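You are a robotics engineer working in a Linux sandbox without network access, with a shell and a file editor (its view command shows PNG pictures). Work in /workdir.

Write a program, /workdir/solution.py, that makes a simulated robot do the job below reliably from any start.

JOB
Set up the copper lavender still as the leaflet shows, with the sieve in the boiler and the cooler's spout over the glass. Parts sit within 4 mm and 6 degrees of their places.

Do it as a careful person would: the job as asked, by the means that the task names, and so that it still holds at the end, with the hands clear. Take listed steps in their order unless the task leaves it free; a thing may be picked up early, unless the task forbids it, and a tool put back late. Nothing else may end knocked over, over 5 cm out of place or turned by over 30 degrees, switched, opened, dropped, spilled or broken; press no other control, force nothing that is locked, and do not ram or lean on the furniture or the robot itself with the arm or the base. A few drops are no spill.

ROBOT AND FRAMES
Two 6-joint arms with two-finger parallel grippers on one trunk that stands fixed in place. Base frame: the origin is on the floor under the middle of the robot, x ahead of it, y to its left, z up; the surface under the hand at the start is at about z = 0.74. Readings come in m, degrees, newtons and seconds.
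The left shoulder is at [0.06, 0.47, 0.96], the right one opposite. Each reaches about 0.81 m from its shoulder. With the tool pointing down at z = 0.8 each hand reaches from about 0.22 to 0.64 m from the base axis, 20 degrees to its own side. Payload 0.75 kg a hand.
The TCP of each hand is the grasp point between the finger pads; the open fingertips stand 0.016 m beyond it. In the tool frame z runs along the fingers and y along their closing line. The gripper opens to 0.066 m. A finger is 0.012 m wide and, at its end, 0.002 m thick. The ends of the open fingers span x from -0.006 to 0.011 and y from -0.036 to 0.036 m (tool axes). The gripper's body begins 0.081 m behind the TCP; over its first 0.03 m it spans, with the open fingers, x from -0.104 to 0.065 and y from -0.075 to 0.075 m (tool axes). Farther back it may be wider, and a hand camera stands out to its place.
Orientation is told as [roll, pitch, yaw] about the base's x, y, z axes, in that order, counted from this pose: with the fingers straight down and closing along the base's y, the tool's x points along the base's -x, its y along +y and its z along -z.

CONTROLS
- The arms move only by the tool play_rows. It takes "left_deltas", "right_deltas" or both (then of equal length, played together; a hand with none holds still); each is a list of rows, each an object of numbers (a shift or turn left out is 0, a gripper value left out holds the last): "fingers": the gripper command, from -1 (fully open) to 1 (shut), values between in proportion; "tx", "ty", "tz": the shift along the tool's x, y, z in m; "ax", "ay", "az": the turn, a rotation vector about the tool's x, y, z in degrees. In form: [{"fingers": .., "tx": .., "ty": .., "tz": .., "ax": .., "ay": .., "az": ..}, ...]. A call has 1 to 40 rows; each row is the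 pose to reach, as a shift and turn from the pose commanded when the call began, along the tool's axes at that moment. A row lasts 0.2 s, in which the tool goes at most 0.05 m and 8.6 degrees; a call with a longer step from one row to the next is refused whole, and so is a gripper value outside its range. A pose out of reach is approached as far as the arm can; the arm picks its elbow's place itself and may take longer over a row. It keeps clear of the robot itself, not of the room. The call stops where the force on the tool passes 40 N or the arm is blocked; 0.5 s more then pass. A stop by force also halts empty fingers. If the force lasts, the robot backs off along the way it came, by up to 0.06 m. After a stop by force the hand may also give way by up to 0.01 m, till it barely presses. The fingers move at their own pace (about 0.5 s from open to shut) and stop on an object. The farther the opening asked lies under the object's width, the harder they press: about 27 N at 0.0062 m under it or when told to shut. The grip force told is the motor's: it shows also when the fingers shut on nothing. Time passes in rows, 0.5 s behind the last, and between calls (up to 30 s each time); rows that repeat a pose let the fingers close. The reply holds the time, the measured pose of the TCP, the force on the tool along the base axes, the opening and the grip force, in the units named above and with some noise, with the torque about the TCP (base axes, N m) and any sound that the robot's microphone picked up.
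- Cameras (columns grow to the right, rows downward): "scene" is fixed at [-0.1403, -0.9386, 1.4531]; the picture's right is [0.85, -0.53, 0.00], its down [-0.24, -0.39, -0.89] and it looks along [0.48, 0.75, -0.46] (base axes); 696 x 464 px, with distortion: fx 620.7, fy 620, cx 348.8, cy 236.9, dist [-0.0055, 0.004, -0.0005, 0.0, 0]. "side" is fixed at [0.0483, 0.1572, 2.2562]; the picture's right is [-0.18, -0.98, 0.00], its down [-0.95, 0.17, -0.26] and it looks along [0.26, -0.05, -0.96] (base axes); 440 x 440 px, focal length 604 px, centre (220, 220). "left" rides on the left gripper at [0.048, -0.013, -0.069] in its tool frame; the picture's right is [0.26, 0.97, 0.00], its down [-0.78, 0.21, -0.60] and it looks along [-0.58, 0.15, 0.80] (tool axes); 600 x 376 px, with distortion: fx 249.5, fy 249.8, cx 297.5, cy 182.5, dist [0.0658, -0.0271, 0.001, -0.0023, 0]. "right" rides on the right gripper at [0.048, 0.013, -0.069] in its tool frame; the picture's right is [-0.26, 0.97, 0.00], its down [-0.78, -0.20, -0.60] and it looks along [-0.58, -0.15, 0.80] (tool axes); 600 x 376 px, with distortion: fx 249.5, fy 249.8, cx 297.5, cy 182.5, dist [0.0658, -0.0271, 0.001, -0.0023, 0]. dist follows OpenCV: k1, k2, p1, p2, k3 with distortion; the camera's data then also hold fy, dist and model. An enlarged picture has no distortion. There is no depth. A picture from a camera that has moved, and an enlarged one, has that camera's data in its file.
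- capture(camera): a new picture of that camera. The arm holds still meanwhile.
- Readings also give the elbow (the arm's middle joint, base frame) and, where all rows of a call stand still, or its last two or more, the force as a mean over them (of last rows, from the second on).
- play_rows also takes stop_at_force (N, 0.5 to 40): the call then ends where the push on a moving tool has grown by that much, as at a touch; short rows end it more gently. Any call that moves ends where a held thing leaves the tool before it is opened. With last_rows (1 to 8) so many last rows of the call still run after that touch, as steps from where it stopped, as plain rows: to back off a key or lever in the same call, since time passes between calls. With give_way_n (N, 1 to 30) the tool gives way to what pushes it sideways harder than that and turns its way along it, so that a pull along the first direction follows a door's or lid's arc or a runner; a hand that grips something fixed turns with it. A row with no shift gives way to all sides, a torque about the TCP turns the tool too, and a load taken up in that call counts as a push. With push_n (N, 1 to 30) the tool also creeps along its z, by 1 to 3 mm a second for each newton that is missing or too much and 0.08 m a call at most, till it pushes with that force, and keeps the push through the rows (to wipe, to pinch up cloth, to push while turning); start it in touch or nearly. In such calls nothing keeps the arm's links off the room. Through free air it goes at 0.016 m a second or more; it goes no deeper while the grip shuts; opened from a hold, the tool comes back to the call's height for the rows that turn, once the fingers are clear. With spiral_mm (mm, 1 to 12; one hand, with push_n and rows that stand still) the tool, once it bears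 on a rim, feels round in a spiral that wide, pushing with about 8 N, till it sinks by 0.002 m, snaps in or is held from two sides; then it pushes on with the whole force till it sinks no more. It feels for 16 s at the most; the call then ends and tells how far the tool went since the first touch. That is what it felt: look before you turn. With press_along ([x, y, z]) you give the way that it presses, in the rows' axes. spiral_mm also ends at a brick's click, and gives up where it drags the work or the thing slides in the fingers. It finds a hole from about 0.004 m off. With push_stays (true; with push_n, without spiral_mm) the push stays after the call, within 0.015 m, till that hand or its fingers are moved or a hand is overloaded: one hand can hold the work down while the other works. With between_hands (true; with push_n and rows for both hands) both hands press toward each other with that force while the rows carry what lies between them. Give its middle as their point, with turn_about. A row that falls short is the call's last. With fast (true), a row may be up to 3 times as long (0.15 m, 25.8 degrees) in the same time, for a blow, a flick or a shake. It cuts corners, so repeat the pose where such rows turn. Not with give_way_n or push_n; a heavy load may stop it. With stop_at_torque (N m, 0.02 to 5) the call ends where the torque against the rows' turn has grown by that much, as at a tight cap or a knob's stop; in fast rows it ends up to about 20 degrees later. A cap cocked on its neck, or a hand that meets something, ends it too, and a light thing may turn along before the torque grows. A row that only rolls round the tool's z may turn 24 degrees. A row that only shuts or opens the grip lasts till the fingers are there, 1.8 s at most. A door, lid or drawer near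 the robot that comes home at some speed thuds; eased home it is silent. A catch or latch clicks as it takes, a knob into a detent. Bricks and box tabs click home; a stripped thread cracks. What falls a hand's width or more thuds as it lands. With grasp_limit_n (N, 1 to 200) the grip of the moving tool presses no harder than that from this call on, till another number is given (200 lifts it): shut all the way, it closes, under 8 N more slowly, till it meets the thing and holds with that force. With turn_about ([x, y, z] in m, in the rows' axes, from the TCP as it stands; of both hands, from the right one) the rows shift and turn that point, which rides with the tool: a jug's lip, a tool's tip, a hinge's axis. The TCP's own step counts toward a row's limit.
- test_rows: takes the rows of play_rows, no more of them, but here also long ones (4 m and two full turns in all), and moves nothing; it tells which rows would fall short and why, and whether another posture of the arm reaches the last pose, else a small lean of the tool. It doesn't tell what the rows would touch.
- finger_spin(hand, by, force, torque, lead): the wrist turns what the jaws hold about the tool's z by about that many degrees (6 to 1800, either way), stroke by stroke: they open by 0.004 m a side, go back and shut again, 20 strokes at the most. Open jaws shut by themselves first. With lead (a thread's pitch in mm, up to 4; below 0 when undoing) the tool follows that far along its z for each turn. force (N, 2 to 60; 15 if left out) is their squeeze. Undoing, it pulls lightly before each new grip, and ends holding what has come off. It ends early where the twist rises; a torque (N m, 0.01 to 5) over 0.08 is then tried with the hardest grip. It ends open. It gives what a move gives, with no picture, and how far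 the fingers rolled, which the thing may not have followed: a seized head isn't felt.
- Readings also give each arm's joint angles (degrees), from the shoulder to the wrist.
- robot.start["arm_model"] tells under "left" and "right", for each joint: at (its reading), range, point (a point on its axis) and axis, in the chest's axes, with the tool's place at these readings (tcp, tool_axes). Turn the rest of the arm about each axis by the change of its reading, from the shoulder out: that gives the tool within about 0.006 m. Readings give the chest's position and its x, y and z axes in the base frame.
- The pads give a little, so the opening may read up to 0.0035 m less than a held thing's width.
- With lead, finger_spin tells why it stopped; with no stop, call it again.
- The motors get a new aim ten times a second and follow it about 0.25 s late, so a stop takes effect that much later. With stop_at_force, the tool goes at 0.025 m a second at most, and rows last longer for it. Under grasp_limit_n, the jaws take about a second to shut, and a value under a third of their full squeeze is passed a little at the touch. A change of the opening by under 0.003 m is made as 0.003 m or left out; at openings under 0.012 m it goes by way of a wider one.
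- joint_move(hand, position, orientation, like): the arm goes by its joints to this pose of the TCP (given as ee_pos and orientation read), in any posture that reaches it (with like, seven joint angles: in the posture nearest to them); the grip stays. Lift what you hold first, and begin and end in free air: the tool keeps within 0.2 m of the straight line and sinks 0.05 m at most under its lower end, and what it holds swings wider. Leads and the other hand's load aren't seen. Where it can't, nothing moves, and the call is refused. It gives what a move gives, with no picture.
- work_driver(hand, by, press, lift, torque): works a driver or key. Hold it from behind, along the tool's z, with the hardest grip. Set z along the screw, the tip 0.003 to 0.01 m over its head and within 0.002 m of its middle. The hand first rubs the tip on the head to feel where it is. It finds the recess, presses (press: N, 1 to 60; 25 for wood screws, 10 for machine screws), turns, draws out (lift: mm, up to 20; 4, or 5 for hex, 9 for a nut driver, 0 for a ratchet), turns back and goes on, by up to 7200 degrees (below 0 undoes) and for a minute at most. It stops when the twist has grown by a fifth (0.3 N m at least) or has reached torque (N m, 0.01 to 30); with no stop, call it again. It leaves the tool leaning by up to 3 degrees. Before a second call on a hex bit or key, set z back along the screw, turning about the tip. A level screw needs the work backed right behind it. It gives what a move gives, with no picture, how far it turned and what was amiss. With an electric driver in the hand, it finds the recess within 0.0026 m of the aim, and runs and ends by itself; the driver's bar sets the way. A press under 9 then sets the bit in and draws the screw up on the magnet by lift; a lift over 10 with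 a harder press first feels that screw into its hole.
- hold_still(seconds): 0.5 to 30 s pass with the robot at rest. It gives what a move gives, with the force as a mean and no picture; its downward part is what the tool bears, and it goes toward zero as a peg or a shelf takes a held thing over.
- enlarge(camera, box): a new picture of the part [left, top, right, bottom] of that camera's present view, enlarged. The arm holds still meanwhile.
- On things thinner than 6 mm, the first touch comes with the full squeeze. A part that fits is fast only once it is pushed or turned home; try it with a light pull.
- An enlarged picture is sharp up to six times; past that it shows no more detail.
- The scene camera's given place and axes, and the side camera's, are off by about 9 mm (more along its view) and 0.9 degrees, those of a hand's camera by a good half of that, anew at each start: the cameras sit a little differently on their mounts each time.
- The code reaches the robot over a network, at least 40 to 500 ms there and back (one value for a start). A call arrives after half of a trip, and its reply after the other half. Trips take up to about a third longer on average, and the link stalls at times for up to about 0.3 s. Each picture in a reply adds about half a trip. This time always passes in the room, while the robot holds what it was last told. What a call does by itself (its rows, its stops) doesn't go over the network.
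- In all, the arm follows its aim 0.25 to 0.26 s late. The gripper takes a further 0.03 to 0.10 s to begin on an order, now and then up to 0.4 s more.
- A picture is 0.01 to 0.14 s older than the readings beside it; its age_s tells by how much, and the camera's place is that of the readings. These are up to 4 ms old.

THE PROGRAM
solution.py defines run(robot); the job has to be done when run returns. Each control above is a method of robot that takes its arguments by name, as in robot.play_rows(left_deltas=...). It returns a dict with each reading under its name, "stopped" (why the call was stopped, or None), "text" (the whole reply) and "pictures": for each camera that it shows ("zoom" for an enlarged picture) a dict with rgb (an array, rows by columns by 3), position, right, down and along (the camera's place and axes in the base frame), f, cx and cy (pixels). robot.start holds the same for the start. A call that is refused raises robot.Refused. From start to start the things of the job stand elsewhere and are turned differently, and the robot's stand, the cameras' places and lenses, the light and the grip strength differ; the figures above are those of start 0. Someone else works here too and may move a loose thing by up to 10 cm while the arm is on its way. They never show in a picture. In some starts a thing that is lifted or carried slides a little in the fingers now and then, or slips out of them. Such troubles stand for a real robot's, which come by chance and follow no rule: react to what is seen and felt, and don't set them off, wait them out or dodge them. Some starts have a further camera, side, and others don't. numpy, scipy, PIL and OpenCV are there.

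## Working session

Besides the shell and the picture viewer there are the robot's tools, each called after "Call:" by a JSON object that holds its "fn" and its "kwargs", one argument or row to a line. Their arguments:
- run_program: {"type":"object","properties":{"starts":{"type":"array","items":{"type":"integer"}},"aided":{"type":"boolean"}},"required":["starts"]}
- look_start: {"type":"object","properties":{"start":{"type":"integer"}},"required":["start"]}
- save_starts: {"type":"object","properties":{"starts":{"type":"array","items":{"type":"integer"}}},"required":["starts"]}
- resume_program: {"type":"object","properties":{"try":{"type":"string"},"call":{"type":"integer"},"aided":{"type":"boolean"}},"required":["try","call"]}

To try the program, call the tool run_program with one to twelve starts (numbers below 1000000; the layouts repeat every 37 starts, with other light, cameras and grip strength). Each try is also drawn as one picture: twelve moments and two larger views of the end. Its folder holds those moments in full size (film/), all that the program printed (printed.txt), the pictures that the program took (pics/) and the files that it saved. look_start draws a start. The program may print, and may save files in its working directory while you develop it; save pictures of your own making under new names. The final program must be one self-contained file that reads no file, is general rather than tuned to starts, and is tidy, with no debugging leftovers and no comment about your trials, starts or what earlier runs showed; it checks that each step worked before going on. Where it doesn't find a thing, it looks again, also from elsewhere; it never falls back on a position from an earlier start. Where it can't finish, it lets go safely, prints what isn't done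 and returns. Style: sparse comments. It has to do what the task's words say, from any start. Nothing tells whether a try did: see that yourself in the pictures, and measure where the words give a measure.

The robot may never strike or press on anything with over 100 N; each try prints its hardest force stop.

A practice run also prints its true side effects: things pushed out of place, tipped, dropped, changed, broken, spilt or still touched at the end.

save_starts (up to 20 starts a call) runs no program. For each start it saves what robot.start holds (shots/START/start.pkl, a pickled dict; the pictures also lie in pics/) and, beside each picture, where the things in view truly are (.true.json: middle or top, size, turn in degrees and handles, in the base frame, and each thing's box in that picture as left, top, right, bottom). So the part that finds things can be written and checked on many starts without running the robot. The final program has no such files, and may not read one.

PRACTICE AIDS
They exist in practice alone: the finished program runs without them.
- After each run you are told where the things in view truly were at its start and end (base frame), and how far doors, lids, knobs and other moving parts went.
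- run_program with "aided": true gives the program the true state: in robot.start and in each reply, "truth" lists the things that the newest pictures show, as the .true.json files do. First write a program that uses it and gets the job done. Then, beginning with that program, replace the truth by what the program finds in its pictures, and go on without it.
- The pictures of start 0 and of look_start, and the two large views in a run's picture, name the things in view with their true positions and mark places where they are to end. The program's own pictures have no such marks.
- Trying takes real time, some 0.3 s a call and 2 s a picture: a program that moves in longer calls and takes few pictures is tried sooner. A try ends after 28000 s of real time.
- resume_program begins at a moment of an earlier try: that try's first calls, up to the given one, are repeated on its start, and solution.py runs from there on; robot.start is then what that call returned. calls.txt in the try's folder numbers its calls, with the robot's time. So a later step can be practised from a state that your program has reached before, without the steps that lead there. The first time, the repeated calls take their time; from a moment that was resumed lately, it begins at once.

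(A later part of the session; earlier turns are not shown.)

Call:
{"fn": "run_program", "kwargs": {
  "starts": [25,26,28,29,30,31,33,35,53,73]
}}

```text
start 25: the program ran to its end; ended at 857 s after 534 calls; force stops 0; side effects: none; picture: runs/018_start25/film.png
truly, at the start (base frame, m): spirit burner middle [0.441, 0.168, 0.769], turned -36.0 degrees; boiler middle [0.636, 0.297, 0.784], turned -54.0 degrees; sieve middle [0.416, 0.022, 0.769], turned 169.0 degrees; column middle [0.543, 0.161, 0.775], turned -96.0 degrees; onion head middle [0.527, 0.316, 0.782], turned 82.0 degrees; cooler middle [0.665, -0.223, 0.788], turned -177.0 degrees; cooling coil middle [0.541, -0.416, 0.761], turned 1.0 degrees; swan neck middle [0.598, -0.31, 0.802], turned -180.0 degrees; thermometer middle [0.457, -0.162, 0.765], turned -94.0 degrees; collecting glass middle [0.403, -0.076, 0.776], turned -43.0 degrees; still stand middle [0.56, -0.02, 0.795], turned -90.0 degrees; lavender still board middle [0.55, -0.02, 0.772], turned -90.0 degrees
truly, at the end (base frame, m): spirit burner middle [0.579, 0.045, 0.785], turned -17.0 degrees; boiler middle [0.578, 0.044, 0.846], turned -80.0 degrees; sieve middle [0.58, 0.044, 0.881], turned 157.0 degrees; column middle [0.578, 0.045, 0.893], turned -71.0 degrees; onion head middle [0.578, 0.046, 0.938], turned 94.0 degrees; cooler middle [0.566, -0.09, 0.868], turned -88.0 degrees; cooling coil middle [0.58, -0.089, 0.883], turned 180.0 degrees; swan neck middle [0.58, -0.022, 0.966], turned -89.0 degrees; thermometer middle [0.58, 0.015, 1.013], turned -43.0 degrees; collecting glass middle [0.521, -0.09, 0.792], turned -50.0 degrees
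truly, parts that move: brown carton front top flap turns from 90 (shut) to 0 (open) degrees: 0 at the start, 0 to 0 on the way, 0 at the end; brown carton back top flap turns from 90 (shut) to 0 (open) degrees: 0 at the start, 0 to 0 on the way, 0 at the end; brown carton left top flap turns from 90 (shut) to 0 (open) degrees: 0 at the start, 0 to 0 on the way, 0 at the end

start 26: the program ran to its end; ended at 903 s after 554 calls; force stops 0; side effects: none; picture: runs/018_start26/film.png
truly, at the start (base frame, m): spirit burner middle [0.42, 0.262, 0.769], turned 143.0 degrees; boiler middle [0.638, 0.335, 0.78], turned -164.0 degrees; sieve middle [0.345, 0.222, 0.757], turned -58.0 degrees; column middle [0.615, 0.214, 0.775], turned -5.0 degrees; onion head middle [0.53, 0.255, 0.782], turned -90.0 degrees; cooler middle [0.688, -0.122, 0.788], turned -176.0 degrees; cooling coil middle [0.573, -0.24, 0.799], turned -56.0 degrees; swan neck middle [0.597, -0.31, 0.802], turned 180.0 degrees; thermometer middle [0.484, -0.224, 0.765], turned -41.0 degrees; collecting glass middle [0.439, -0.062, 0.776], turned -121.0 degrees; still stand middle [0.56, -0.02, 0.795], turned -90.0 degrees; lavender still board middle [0.55, -0.02, 0.772], turned -90.0 degrees
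truly, at the end (base frame, m): spirit burner middle [0.579, 0.045, 0.785], turned 105.0 degrees; boiler middle [0.579, 0.045, 0.846], turned 148.0 degrees; sieve middle [0.58, 0.045, 0.881], turned -115.0 degrees; column middle [0.58, 0.045, 0.893], turned -37.0 degrees; onion head middle [0.58, 0.045, 0.938], turned -73.0 degrees; cooler middle [0.566, -0.09, 0.868], turned -87.0 degrees; cooling coil middle [0.579, -0.089, 0.883], turned -44.0 degrees; swan neck middle [0.58, -0.021, 0.966], turned -90.0 degrees; thermometer middle [0.58, 0.016, 1.013], turned 35.0 degrees; collecting glass middle [0.52, -0.09, 0.792], turned -131.0 degrees
truly, parts that move: brown carton back top flap turns from 90 (shut) to 0 (open) degrees: 0 at the start, 0 to 0 on the way, 0 at the end; brown carton front top flap turns from 90 (shut) to 0 (open) degrees: 0 at the start, 0 to 0 on the way, 0 at the end; brown carton left top flap turns from 90 (shut) to 0 (open) degrees: 0 at the start, 0 to 0 on the way, 0 at the end

start 28: the program ran to its end; ended at 798 s after 526 calls; force stops 0; side effects: none; picture: runs/018_start28/film.png
truly, at the start (base frame, m): spirit burner middle [0.378, 0.052, 0.765], turned -45.0 degrees; boiler middle [0.666, 0.229, 0.784], turned 86.0 degrees; sieve middle [0.353, 0.262, 0.757], turned 111.0 degrees; column middle [0.566, 0.16, 0.775], turned 19.0 degrees; onion head middle [0.53, 0.255, 0.782], turned -90.0 degrees; cooler middle [0.661, -0.238, 0.788], turned -157.0 degrees; cooling coil middle [0.528, -0.206, 0.799], turned -19.0 degrees; swan neck middle [0.598, -0.31, 0.802], turned -180.0 degrees; thermometer middle [0.472, -0.291, 0.765], turned 20.0 degrees; collecting glass middle [0.331, -0.019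, 0.757], turned 88.0 degrees; still stand middle [0.56, -0.02, 0.795], turned -90.0 degrees; lavender still board middle [0.55, -0.02, 0.772], turned -90.0 degrees
truly, at the end (base frame, m): spirit burner middle [0.578, 0.045, 0.785], turned 34.0 degrees; boiler middle [0.578, 0.045, 0.846], turned 61.0 degrees; sieve middle [0.579, 0.045, 0.881], turned 159.0 degrees; column middle [0.578, 0.046, 0.893], turned 2.0 degrees; onion head middle [0.579, 0.046, 0.938], turned -61.0 degrees; cooler middle [0.564, -0.09, 0.868], turned -88.0 degrees; cooling coil middle [0.578, -0.089, 0.883], turned -41.0 degrees; swan neck middle [0.578, -0.021, 0.966], turned -90.0 degrees; thermometer middle [0.578, 0.015, 1.013], turned 55.0 degrees; collecting glass middle [0.52, -0.089, 0.792], turned -55.0 degrees
truly, parts that move: brown carton back top flap turns from 90 (shut) to 0 (open) degrees: 0 at the start, 0 to 0 on the way, 0 at the end; brown carton left top flap turns from 90 (shut) to 0 (open) degrees: 0 at the start, 0 to 0 on the way, 0 at the end

start 29: the program ran to its end; ended at 876 s after 510 calls; force stops 0; side effects: none; picture: runs/018_start29/film.png
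truly, at the start (base frame, m): spirit burner middle [0.35, 0.151, 0.757], turned -29.0 degrees; boiler middle [0.555, 0.297, 0.784], turned 42.0 degrees; sieve middle [0.399, 0.066, 0.769], turned 10.0 degrees; column middle [0.59, 0.163, 0.775], turned -90.0 degrees; onion head middle [0.663, 0.161, 0.782], turned -177.0 degrees; cooler middle [0.678, -0.187, 0.788], turned -2.0 degrees; cooling coil middle [0.567, -0.203, 0.799], turned -123.0 degrees; swan neck middle [0.597, -0.31, 0.802], turned 180.0 degrees; thermometer middle [0.356, -0.125, 0.753], turned 75.0 degrees; collecting glass middle [0.413, 0.001, 0.776], turned 87.0 degrees; still stand middle [0.56, -0.02, 0.795], turned -90.0 degrees; lavender still board middle [0.55, -0.02, 0.772], turned -90.0 degrees
truly, at the end (base frame, m): spirit burner middle [0.579, 0.044, 0.786], turned 22.0 degrees; boiler middle [0.579, 0.044, 0.846], turned 52.0 degrees; sieve middle [0.58, 0.044, 0.881], turned 50.0 degrees; column middle [0.58, 0.044, 0.893], turned -105.0 degrees; onion head middle [0.58, 0.044, 0.938], turned 166.0 degrees; cooler middle [0.565, -0.089, 0.868], turned -90.0 degrees; cooling coil middle [0.579, -0.089, 0.883], turned 121.0 degrees; swan neck middle [0.58, -0.022, 0.966], turned -90.0 degrees; thermometer middle [0.581, 0.016, 1.013], turned 165.0 degrees; collecting glass middle [0.521, -0.089, 0.792], turned 75.0 degrees
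truly, parts that move: brown carton back top flap turns from 90 (shut) to 0 (open) degrees: 0 at the start, 0 to 0 on the way, 0 at the end; brown carton front top flap turns from 90 (shut) to 0 (open) degrees: 0 at the start, 0 to 0 on the way, 0 at the end; brown carton left top flap turns from 90 (shut) to 0 (open) degrees: 0 at the start, 0 to 0 on the way, 0 at the end

start 30: the program ran to its end; ended at 704 s after 477 calls; force stops 0; side effects: none; picture: runs/018_start30/film.png
truly, at the start (base frame, m): spirit burner middle [0.394, -0.049, 0.769], turned -52.0 degrees; boiler middle [0.664, 0.263, 0.784], turned 175.0 degrees; sieve middle [0.399, 0.127, 0.769], turned 138.0 degrees; column middle [0.59, 0.163, 0.775], turned -90.0 degrees; onion head middle [0.477, 0.398, 0.764], turned 151.0 degrees; cooler middle [0.647, -0.21, 0.788], turned -90.0 degrees; cooling coil middle [0.566, -0.25, 0.799], turned 45.0 degrees; swan neck middle [0.597, -0.31, 0.802], turned 180.0 degrees; thermometer middle [0.373, -0.185, 0.753], turned -21.0 degrees; collecting glass middle [0.355, 0.021, 0.764], turned 165.0 degrees; still stand middle [0.56, -0.02, 0.795], turned -90.0 degrees; lavender still board middle [0.55, -0.02, 0.772], turned -90.0 degrees
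truly, at the end (base frame, m): spirit burner middle [0.578, 0.044, 0.785], turned -39.0 degrees; boiler middle [0.579, 0.044, 0.846], turned 152.0 degrees; sieve middle [0.579, 0.044, 0.881], turned -173.0 degrees; column middle [0.579, 0.044, 0.893], turned -98.0 degrees; onion head middle [0.578, 0.044, 0.938], turned 130.0 degrees; cooler middle [0.565, -0.091, 0.868], turned -90.0 degrees; cooling coil middle [0.579, -0.091, 0.883], turned 42.0 degrees; swan neck middle [0.578, -0.022, 0.966], turned -90.0 degrees; thermometer middle [0.579, 0.015, 1.013], turned -134.0 degrees; collecting glass middle [0.521, -0.089, 0.792], turned 147.0 degrees
truly, parts that move: brown carton front top flap turns from 90 (shut) to 0 (open) degrees: 0 at the start, 0 to 0 on the way, 0 at the end; brown carton left top flap turns from 90 (shut) to 0 (open) degrees: 0 at the start, 0 to 0 on the way, 0 at the end; brown carton back top flap turns from 90 (shut) to 0 (open) degrees: 0 at the start, 0 to 0 on the way, 0 at the end

start 31: the program ran to its end; ended at 816 s after 521 calls; force stops 0; side effects: none; picture: runs/018_start31/film.png
truly, at the start (base frame, m): spirit burner middle [0.371, 0.12, 0.763], turned -48.0 degrees; boiler middle [0.639, 0.3, 0.784], turned 71.0 degrees; sieve middle [0.451, 0.293, 0.769], turned 42.0 degrees; column middle [0.642, 0.18, 0.775], turned 35.0 degrees; onion head middle [0.528, 0.165, 0.782], turned 7.0 degrees; cooler middle [0.63, -0.231, 0.788], turned 162.0 degrees; cooling coil middle [0.545, -0.21, 0.799], turned -90.0 degrees; swan neck middle [0.597, -0.31, 0.802], turned 180.0 degrees; thermometer middle [0.332, -0.319, 0.753], turned 59.0 degrees; collecting glass middle [0.349, -0.017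, 0.764], turned 134.0 degrees; still stand middle [0.56, -0.02, 0.795], turned -90.0 degrees; lavender still board middle [0.55, -0.02, 0.772], turned -90.0 degrees
truly, at the end (base frame, m): spirit burner middle [0.579, 0.044, 0.785], turned 42.0 degrees; boiler middle [0.579, 0.044, 0.846], turned 50.0 degrees; sieve middle [0.58, 0.043, 0.881], turned 68.0 degrees; column middle [0.58, 0.044, 0.893], turned 20.0 degrees; onion head middle [0.58, 0.044, 0.938], turned 42.0 degrees; cooler middle [0.565, -0.089, 0.868], turned -91.0 degrees; cooling coil middle [0.578, -0.089, 0.883], turned -112.0 degrees; swan neck middle [0.58, -0.022, 0.966], turned -90.0 degrees; thermometer middle [0.58, 0.016, 1.013], turned -156.0 degrees; collecting glass middle [0.522, -0.09, 0.792], turned 117.0 degrees
truly, parts that move: brown carton left top flap turns from 90 (shut) to 0 (open) degrees: 0 at the start, 0 to 0 on the way, 0 at the end; brown carton front top flap turns from 90 (shut) to 0 (open) degrees: 0 at the start, 0 to 0 on the way, 0 at the end; brown carton back top flap turns from 90 (shut) to 0 (open) degrees: 0 at the start, 0 to 0 on the way, 0 at the end

start 33: the program ran to its end; ended at 833 s after 526 calls; force stops 0; side effects: none; picture: runs/018_start33/film.png
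truly, at the start (base frame, m): spirit burner middle [0.428, 0.034, 0.769], turned 34.0 degrees; boiler middle [0.645, 0.305, 0.784], turned -90.0 degrees; sieve middle [0.373, 0.166, 0.764], turned 102.0 degrees; column middle [0.642, 0.213, 0.775], turned -14.0 degrees; onion head middle [0.521, 0.322, 0.782], turned -67.0 degrees; cooler middle [0.64, -0.166, 0.788], turned 73.0 degrees; cooling coil middle [0.52, -0.199, 0.799], turned -26.0 degrees; swan neck middle [0.597, -0.26, 0.802], turned 180.0 degrees; thermometer middle [0.405, -0.097, 0.765], turned 34.0 degrees; collecting glass middle [0.361, -0.169, 0.764], turned -176.0 degrees; still stand middle [0.56, 0.03, 0.795], turned -90.0 degrees; lavender still board middle [0.55, 0.03, 0.772], turned -90.0 degrees
truly, at the end (base frame, m): spirit burner middle [0.579, 0.095, 0.785], turned 40.0 degrees; boiler middle [0.578, 0.094, 0.846], turned -106.0 degrees; sieve middle [0.579, 0.094, 0.881], turned 174.0 degrees; column middle [0.578, 0.094, 0.893], turned -21.0 degrees; onion head middle [0.578, 0.095, 0.938], turned -63.0 degrees; cooler middle [0.566, -0.04, 0.868], turned -89.0 degrees; cooling coil middle [0.579, -0.039, 0.883], turned -53.0 degrees; swan neck middle [0.578, 0.027, 0.966], turned -90.0 degrees; thermometer middle [0.578, 0.065, 1.013], turned 47.0 degrees; collecting glass middle [0.521, -0.039, 0.792], turned -139.0 degrees
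truly, parts that move: brown carton left top flap turns from 90 (shut) to 0 (open) degrees: 0 at the start, 0 to 0 on the way, 0 at the end; brown carton front top flap turns from 90 (shut) to 0 (open) degrees: 0 at the start, 0 to 0 on the way, 0 at the end; brown carton back top flap turns from 90 (shut) to 0 (open) degrees: 0 at the start, 0 to 0 on the way, 0 at the end

start 35: the program ran to its end; ended at 955 s after 524 calls; force stops 0; side effects: none; picture: runs/018_start35/film.png
truly, at the start (base frame, m): spirit burner middle [0.563, 0.16, 0.769], turned 149.0 degrees; boiler middle [0.695, 0.205, 0.784], turned -90.0 degrees; sieve middle [0.49, -0.079, 0.769], turned -132.0 degrees; column middle [0.64, 0.113, 0.775], turned -90.0 degrees; onion head middle [0.583, 0.255, 0.782], turned 42.0 degrees; cooler middle [0.702, -0.274, 0.788], turned -179.0 degrees; cooling coil middle [0.595, -0.298, 0.799], turned -27.0 degrees; swan neck middle [0.647, -0.36, 0.802], turned 180.0 degrees; thermometer middle [0.505, -0.384, 0.765], turned 30.0 degrees; collecting glass middle [0.456, -0.212, 0.776], turned 21.0 degrees; still stand middle [0.61, -0.07, 0.795], turned -90.0 degrees; lavender still board middle [0.6, -0.07, 0.772], turned -90.0 degrees
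truly, at the end (base frame, m): spirit burner middle [0.629, -0.005, 0.785], turned 85.0 degrees; boiler middle [0.628, -0.006, 0.846], turned -93.0 degrees; sieve middle [0.628, -0.006, 0.881], turned -91.0 degrees; column middle [0.628, -0.006, 0.893], turned -106.0 degrees; onion head middle [0.627, -0.006, 0.938], turned 64.0 degrees; cooler middle [0.616, -0.14, 0.868], turned -89.0 degrees; cooling coil middle [0.63, -0.14, 0.883], turned -40.0 degrees; swan neck middle [0.628, -0.073, 0.966], turned -89.0 degrees; thermometer middle [0.628, -0.036, 1.013], turned -6.0 degrees; collecting glass middle [0.571, -0.139, 0.792], turned 22.0 degrees
truly, parts that move: brown carton back top flap turns from 90 (shut) to 0 (open) degrees: 0 at the start, 0 to 0 on the way, 0 at the end; brown carton front top flap turns from 90 (shut) to 0 (open) degrees: 0 at the start, 0 to 0 on the way, 0 at the end; brown carton left top flap turns from 90 (shut) to 0 (open) degrees: 0 at the start, 0 to 0 on the way, 0 at the end

start 53: the program ran to its end; ended at 1142 s after 616 calls; force stops 0; side effects: none; picture: runs/018_start53/film.png
truly, at the start (base frame, m): spirit burner middle [0.366, 0.118, 0.762], turned -39.0 degrees; boiler middle [0.645, 0.155, 0.784], turned -90.0 degrees; sieve middle [0.376, 0.006, 0.764], turned 64.0 degrees; column middle [0.54, 0.064, 0.775], turned -126.0 degrees; onion head middle [0.493, 0.242, 0.776], turned -114.0 degrees; cooler middle [0.648, -0.322, 0.788], turned 125.0 degrees; cooling coil middle [0.689, -0.166, 0.799], turned -172.0 degrees; swan neck middle [0.597, -0.41, 0.802], turned 180.0 degrees; thermometer middle [0.385, -0.364, 0.753], turned -23.0 degrees; collecting glass middle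 [0.43, -0.228, 0.776], turned -85.0 degrees; still stand middle [0.56, -0.12, 0.795], turned -90.0 degrees; lavender still board middle [0.55, -0.12, 0.772], turned -90.0 degrees
truly, at the end (base frame, m): spirit burner middle [0.578, -0.056, 0.785], turned -104.0 degrees; boiler middle [0.579, -0.056, 0.846], turned -78.0 degrees; sieve middle [0.579, -0.056, 0.881], turned 0.0 degrees; column middle [0.579, -0.056, 0.893], turned -104.0 degrees; onion head middle [0.579, -0.056, 0.938], turned 151.0 degrees; cooler middle [0.566, -0.19, 0.868], turned -89.0 degrees; cooling coil middle [0.58, -0.19, 0.883], turned -125.0 degrees; swan neck middle [0.58, -0.123, 0.966], turned -89.0 degrees; thermometer middle [0.579, -0.085, 1.013], turned -150.0 degrees; collecting glass middle [0.52, -0.19, 0.792], turned -101.0 degrees
truly, parts that move: brown carton back top flap turns from 90 (shut) to 0 (open) degrees: 0 at the start, 0 to 0 on the way, 0 at the end; brown carton front top flap turns from 90 (shut) to 0 (open) degrees: 0 at the start, 0 to 0 on the way, 0 at the end; brown carton left top flap turns from 90 (shut) to 0 (open) degrees: 0 at the start, 0 to 0 on the way, 0 at the end

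start 73: the program ran to its end; ended at 1124 s after 650 calls; force stops 0; side effects: none; picture: runs/018_start73/film.png
truly, at the start (base frame, m): spirit burner middle [0.365, -0.141, 0.757], turned 76.0 degrees; boiler middle [0.645, 0.055, 0.784], turned -90.0 degrees; sieve middle [0.363, 0.084, 0.757], turned -175.0 degrees; column middle [0.59, -0.037, 0.775], turned -90.0 degrees; onion head middle [0.451, 0.118, 0.782], turned 79.0 degrees; cooler middle [0.667, -0.436, 0.788], turned 157.0 degrees; cooling coil middle [0.682, -0.21, 0.799], turned -38.0 degrees; swan neck middle [0.598, -0.51, 0.802], turned -180.0 degrees; thermometer middle [0.442, -0.3, 0.765], turned 151.0 degrees; collecting glass middle [0.329, -0.489, 0.757], turned -91.0 degrees; still stand middle [0.56, -0.22, 0.795], turned -90.0 degrees; lavender still board middle [0.55, -0.22, 0.772], turned -90.0 degrees; carton leaflet middle [0.826, -0.42, 0.873], turned 90.0 degrees
truly, at the end (base frame, m): spirit burner middle [0.578, -0.156, 0.785], turned 36.0 degrees; boiler middle [0.578, -0.155, 0.846], turned 43.0 degrees; sieve middle [0.579, -0.154, 0.881], turned 142.0 degrees; column middle [0.579, -0.155, 0.893], turned -131.0 degrees; onion head middle [0.58, -0.154, 0.938], turned 6.0 degrees; cooler middle [0.566, -0.289, 0.868], turned -90.0 degrees; cooling coil middle [0.579, -0.289, 0.883], turned -30.0 degrees; swan neck middle [0.58, -0.222, 0.966], turned -90.0 degrees; thermometer middle [0.58, -0.185, 1.013], turned -170.0 degrees; collecting glass middle [0.521, -0.289, 0.792], turned -48.0 degrees
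truly, parts that move: brown carton back top flap turns from 90 (shut) to 0 (open) degrees: 0 at the start, 0 to 0 on the way, 0 at the end; brown carton left top flap turns from 90 (shut) to 0 (open) degrees: 0 at the start, 0 to 0 on the way, 0 at the end; brown carton front top flap turns from 90 (shut) to 0 (open) degrees: 0 at the start, 0 to 0 on the way, 0 at the end
```

```bash
cd /workdir; for s in 25 26 28 29 30 31 33 35 53 73; do echo "--- $s"; grep -v 'observe\|mount\|stand \[\|support\|let go\| down [a-z]\|witness\|closed\|misfit\|=====\|rival\|plan\|found' runs/018_start$s/dbg.txt | cut -c1-150 | head -30; done; grep -n "twist" runs/018_start*/dbg.txt; sed -n 150,175p runs/017_start23/dbg.txt | cut -c1-170
```

```text
--- 25
[535] The still is set up.
[535] t 951.57217669487 111.129540145 857.1 305.028
--- 26
[199] the sieve has shifted in the fingers
[555] The still is set up.
[555] t 1017.7525632381439 104.647568607 902.9 220.252
--- 28
[337] the cooler has shifted in the fingers
[527] The still is set up.
[527] t 919.4339213371277 92.851272257 798.1 225.84
--- 29
[355] the right arm stopped: stopped in row 7 (right hand): the held thing left the tool; the commanded pose is now the measured one
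[511] The still is set up.
[511] t 1001.728399515152 105.395611589 875.7 219.972
--- 30
[197] the sieve has shifted in the fingers
[201] the sieve has shifted in the fingers
[478] The still is set up.
[478] t 809.1998658180237 78.107921759 703.8 210.164
--- 31
[173] the sieve isn't where it was
[522] The still is set up.
[522] t 916.1859941482544 94.73019542 816.0 242.264
--- 33
[254] the onion head isn't where it was
[527] The still is set up.
[527] t 952.3446810245514 102.198914432 833.2 215.992
--- 35
[221] the left arm stopped: stopped in row 8 (left hand): the held thing left the tool; the commanded pose is now the measured one
[285] the left arm stopped: stopped in row 8 (left hand): the held thing left the tool; the commanded pose is now the measured one
[525] The still is set up.
[525] t 1001.2650122642517 76.154122349 955.1 207.66
--- 53
[110] the right arm stopped: stopped in row 12 (right hand): the held thing left the tool; the commanded pose is now the measured one
[177] the spirit burner has shifted in the fingers
[218] the collecting glass has shifted in the fingers
[300] the sieve has shifted in the fingers
[377] the left arm stopped: stopped in row 7 (left hand): the held thing left the tool; the commanded pose is now the measured one
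[617] The still is set up.
[617] t 1144.4900014400482 114.992996426 1141.9 218.528
--- 73
[106] the right arm stopped: stopped in row 8 (right hand): the held thing left the tool; the commanded pose is now the measured one
[183] the right arm stopped: stopped in row 13 (right hand): the held thing left the tool; the commanded pose is now the measured one
[264] the left arm stopped: stopped in row 13 (left hand): the held thing left the tool; the commanded pose is now the measured one
[306] the boiler has shifted in the fingers
[572] the swan neck has shifted in the fingers
[579] the swan neck has shifted in the fingers
[651] The still is set up.
[651] t 1200.1616473197937 151.793435049 1123.5 227.472
runs/018_start26/dbg.txt:175:[379] ===== twist [ 0.6 -0.1  0.3 -0.1  0.   2.7] 0.24373871631306948
runs/018_start28/dbg.txt:161:[358] ===== twist [ 0.1 -0.3  0.3  0.1  0.1  2.9] 0.24623999900272756
runs/018_start31/dbg.txt:151:[329] ===== twist [ 0.2 -0.6  0.7 -0.1  0.1  4. ] 0.24871363392489473
[347] right observe [-0.5  0.1 -0.3 -0.2 -0.1  0. ] sd [0.2 0.4 0.3 0.1 0.1 0.1] | board 0.88/92 | stand 0.62/90 | boiler 0.59/72 | onion he 0.44/117 | cooler 0.48/318 [ 
[347] down cooler 0.0 [ 0.4 -1.5  1.4 -1.1 -0.1 -0.2]
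[347] let go cooler [ 0.4 -1.5  1.4 -1.1 -0.1 -0.2]
[353] right observe [-0.7  0.7  0.6 -0.1 -0.1 -0. ] sd [0.2 0.2 0.3 0.1 0.  0. ] | board 0.92/221 | stand 0.36/1354 | spirit b 0.07/28 | collecti 0.46/288 | boiler 0.49/2
[356] right observe [-0.7  0.8  0.4 -0.1 -0.2 -0.1] sd [0.2 0.3 0.3 0.1 0.1 0. ] | board 0.73/221 | stand 0.34/1177 | cooling  0.33/109 | collecti 0.46/284 | boiler 0.49/
[356] found cooler 0.67 [ 0.557 -0.076  0.868] tilt 0 [-0.  0.  1.] 
[356] ===== twist [ 0.7 -1.5  0.3 -0.  -0.1  4.6] 0.23290394826950145
[360] right observe [ 0.1 -0.  -0.4 -0.2  0.  -0.1] sd [0.2 0.3 0.2 0.1 0.  0.1] | board 0.84/204 | stand 0.61/212 | boiler 0.49/152 | column 0.30/260 | onion he 0.31/146
[363] right observe [-0.4  0.5  1.1  0.2 -0.   0.1] sd [0.2 0.3 0.2 0.1 0.  0.1] | board 0.86/158 | stand 0.65/171 | boiler 0.42/118 | column 0.29/249 | onion he 0.29/187
[365] right observe [ 0.2 -0.1 -0.1 -0.1 -0.  -0. ] sd [0.2 0.3 0.2 0.1 0.1 0.1] | board 0.86/71 | stand 0.69/82 | boiler 0.56/20 | column 0.26/96 | onion he 0.31/104 | c
[369] closed cooler 0.0521 22.7 [-0.2 -0.4 -2.1 -0.1  0.1  0.1]
[377] left observe [ 0.3  0.   0.2 -0.   0.   0.1] sd [0.2 0.2 0.2 0.  0.  0. ] | board 0.78/364 | stand 0.43/915 | swan nec 0.63/169 | cooling  0.45/730 | collecti 0.50/
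[380] left observe [-0.6  0.2 -0.9  0.1 -0.1 -0. ] sd [0.2 0.2 0.2 0.  0.  0. ] | board 0.67/295 | stand 0.37/927 | swan nec 0.59/219 | collecti 0.51/126 | boiler 0.56/22
[380] found cooler 0.67 [ 0.557 -0.075  0.868] tilt 0 [-0. -0.  1.] 
[380] ===== twist [ 0.7 -0.4  0.4  0.2 -0.   3.8] 0.23604312920909404
[385] right observe [-0.1  0.2  0.5 -0.1  0.  -0. ] sd [0.2 0.3 0.2 0.1 0.  0.1] | board 0.87/217 | stand 0.63/186 | boiler 0.49/170 | column 0.29/262 | onion he 0.31/154
[388] right observe [-0.2 -0.2  0.  -0.  -0.   0. ] sd [0.2 0.3 0.2 0.1 0.  0.1] | board 0.90/148 | stand 0.64/204 | boiler 0.50/108 | column 0.28/238 | onion he 0.29/187
[390] right observe [-0.1  0.  -0.1 -0.   0.  -0. ] sd [0.2 0.3 0.2 0.1 0.1 0.1] | board 0.91/65 | stand 0.62/101 | boiler 0.36/27 | column 0.23/96 | onion he 0.28/100 | 
[393] closed cooler 0.0521 23.1 [ 0.4  0.1 -0.4  0.1  0.1 -0.3]
[400] right observe [-0.1  0.4  0.5  0.  -0.  -0.1] sd [0.2 0.2 0.2 0.1 0.  0. ] | board 0.92/219 | stand 0.38/1374 | spirit b 0.06/28 | collecti 0.48/285 | boiler 0.49/2
[403] right observe [-0.3  0.3  0.5 -0.2 -0.  -0.1] sd [0.3 0.3 0.2 0.1 0.1 0. ] | board 0.78/225 | stand 0.35/1185 | cooling  0.34/97 | collecti 0.40/275 | boiler 0.56/1
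[403] found cooler 0.64 [ 0.556 -0.076  0.869] tilt 0 [-0.  0.  1.] 
[403] misfit cooler [ 0.2 -1.   0.4 -0.1 -0.1  1.8] True
[406] right observe [-0.3  0.3  0.3  0.  -0.1 -0. ] sd [0.3 0.3 0.2 0.1 0.1 0. ] | board 0.74/211 | stand 0.38/611 | spirit b 0.31/16 | collecti 0.45/89 | boiler 0.60/34 
[409] right observe [-0.1 -0.6  0.6  0.   0.  -0.1] sd [0.4 0.3 0.3 0.1 0.1 0.1] | board 0.90/166 | stand 0.59/644 | collecti 0.39/75 | boiler 0.33/45 | column 0.22/78 | 
[409] found cooling coil 0.42 [ 0.533 -0.195  0.799] tilt 0 [-0. -0.  1.] 
```

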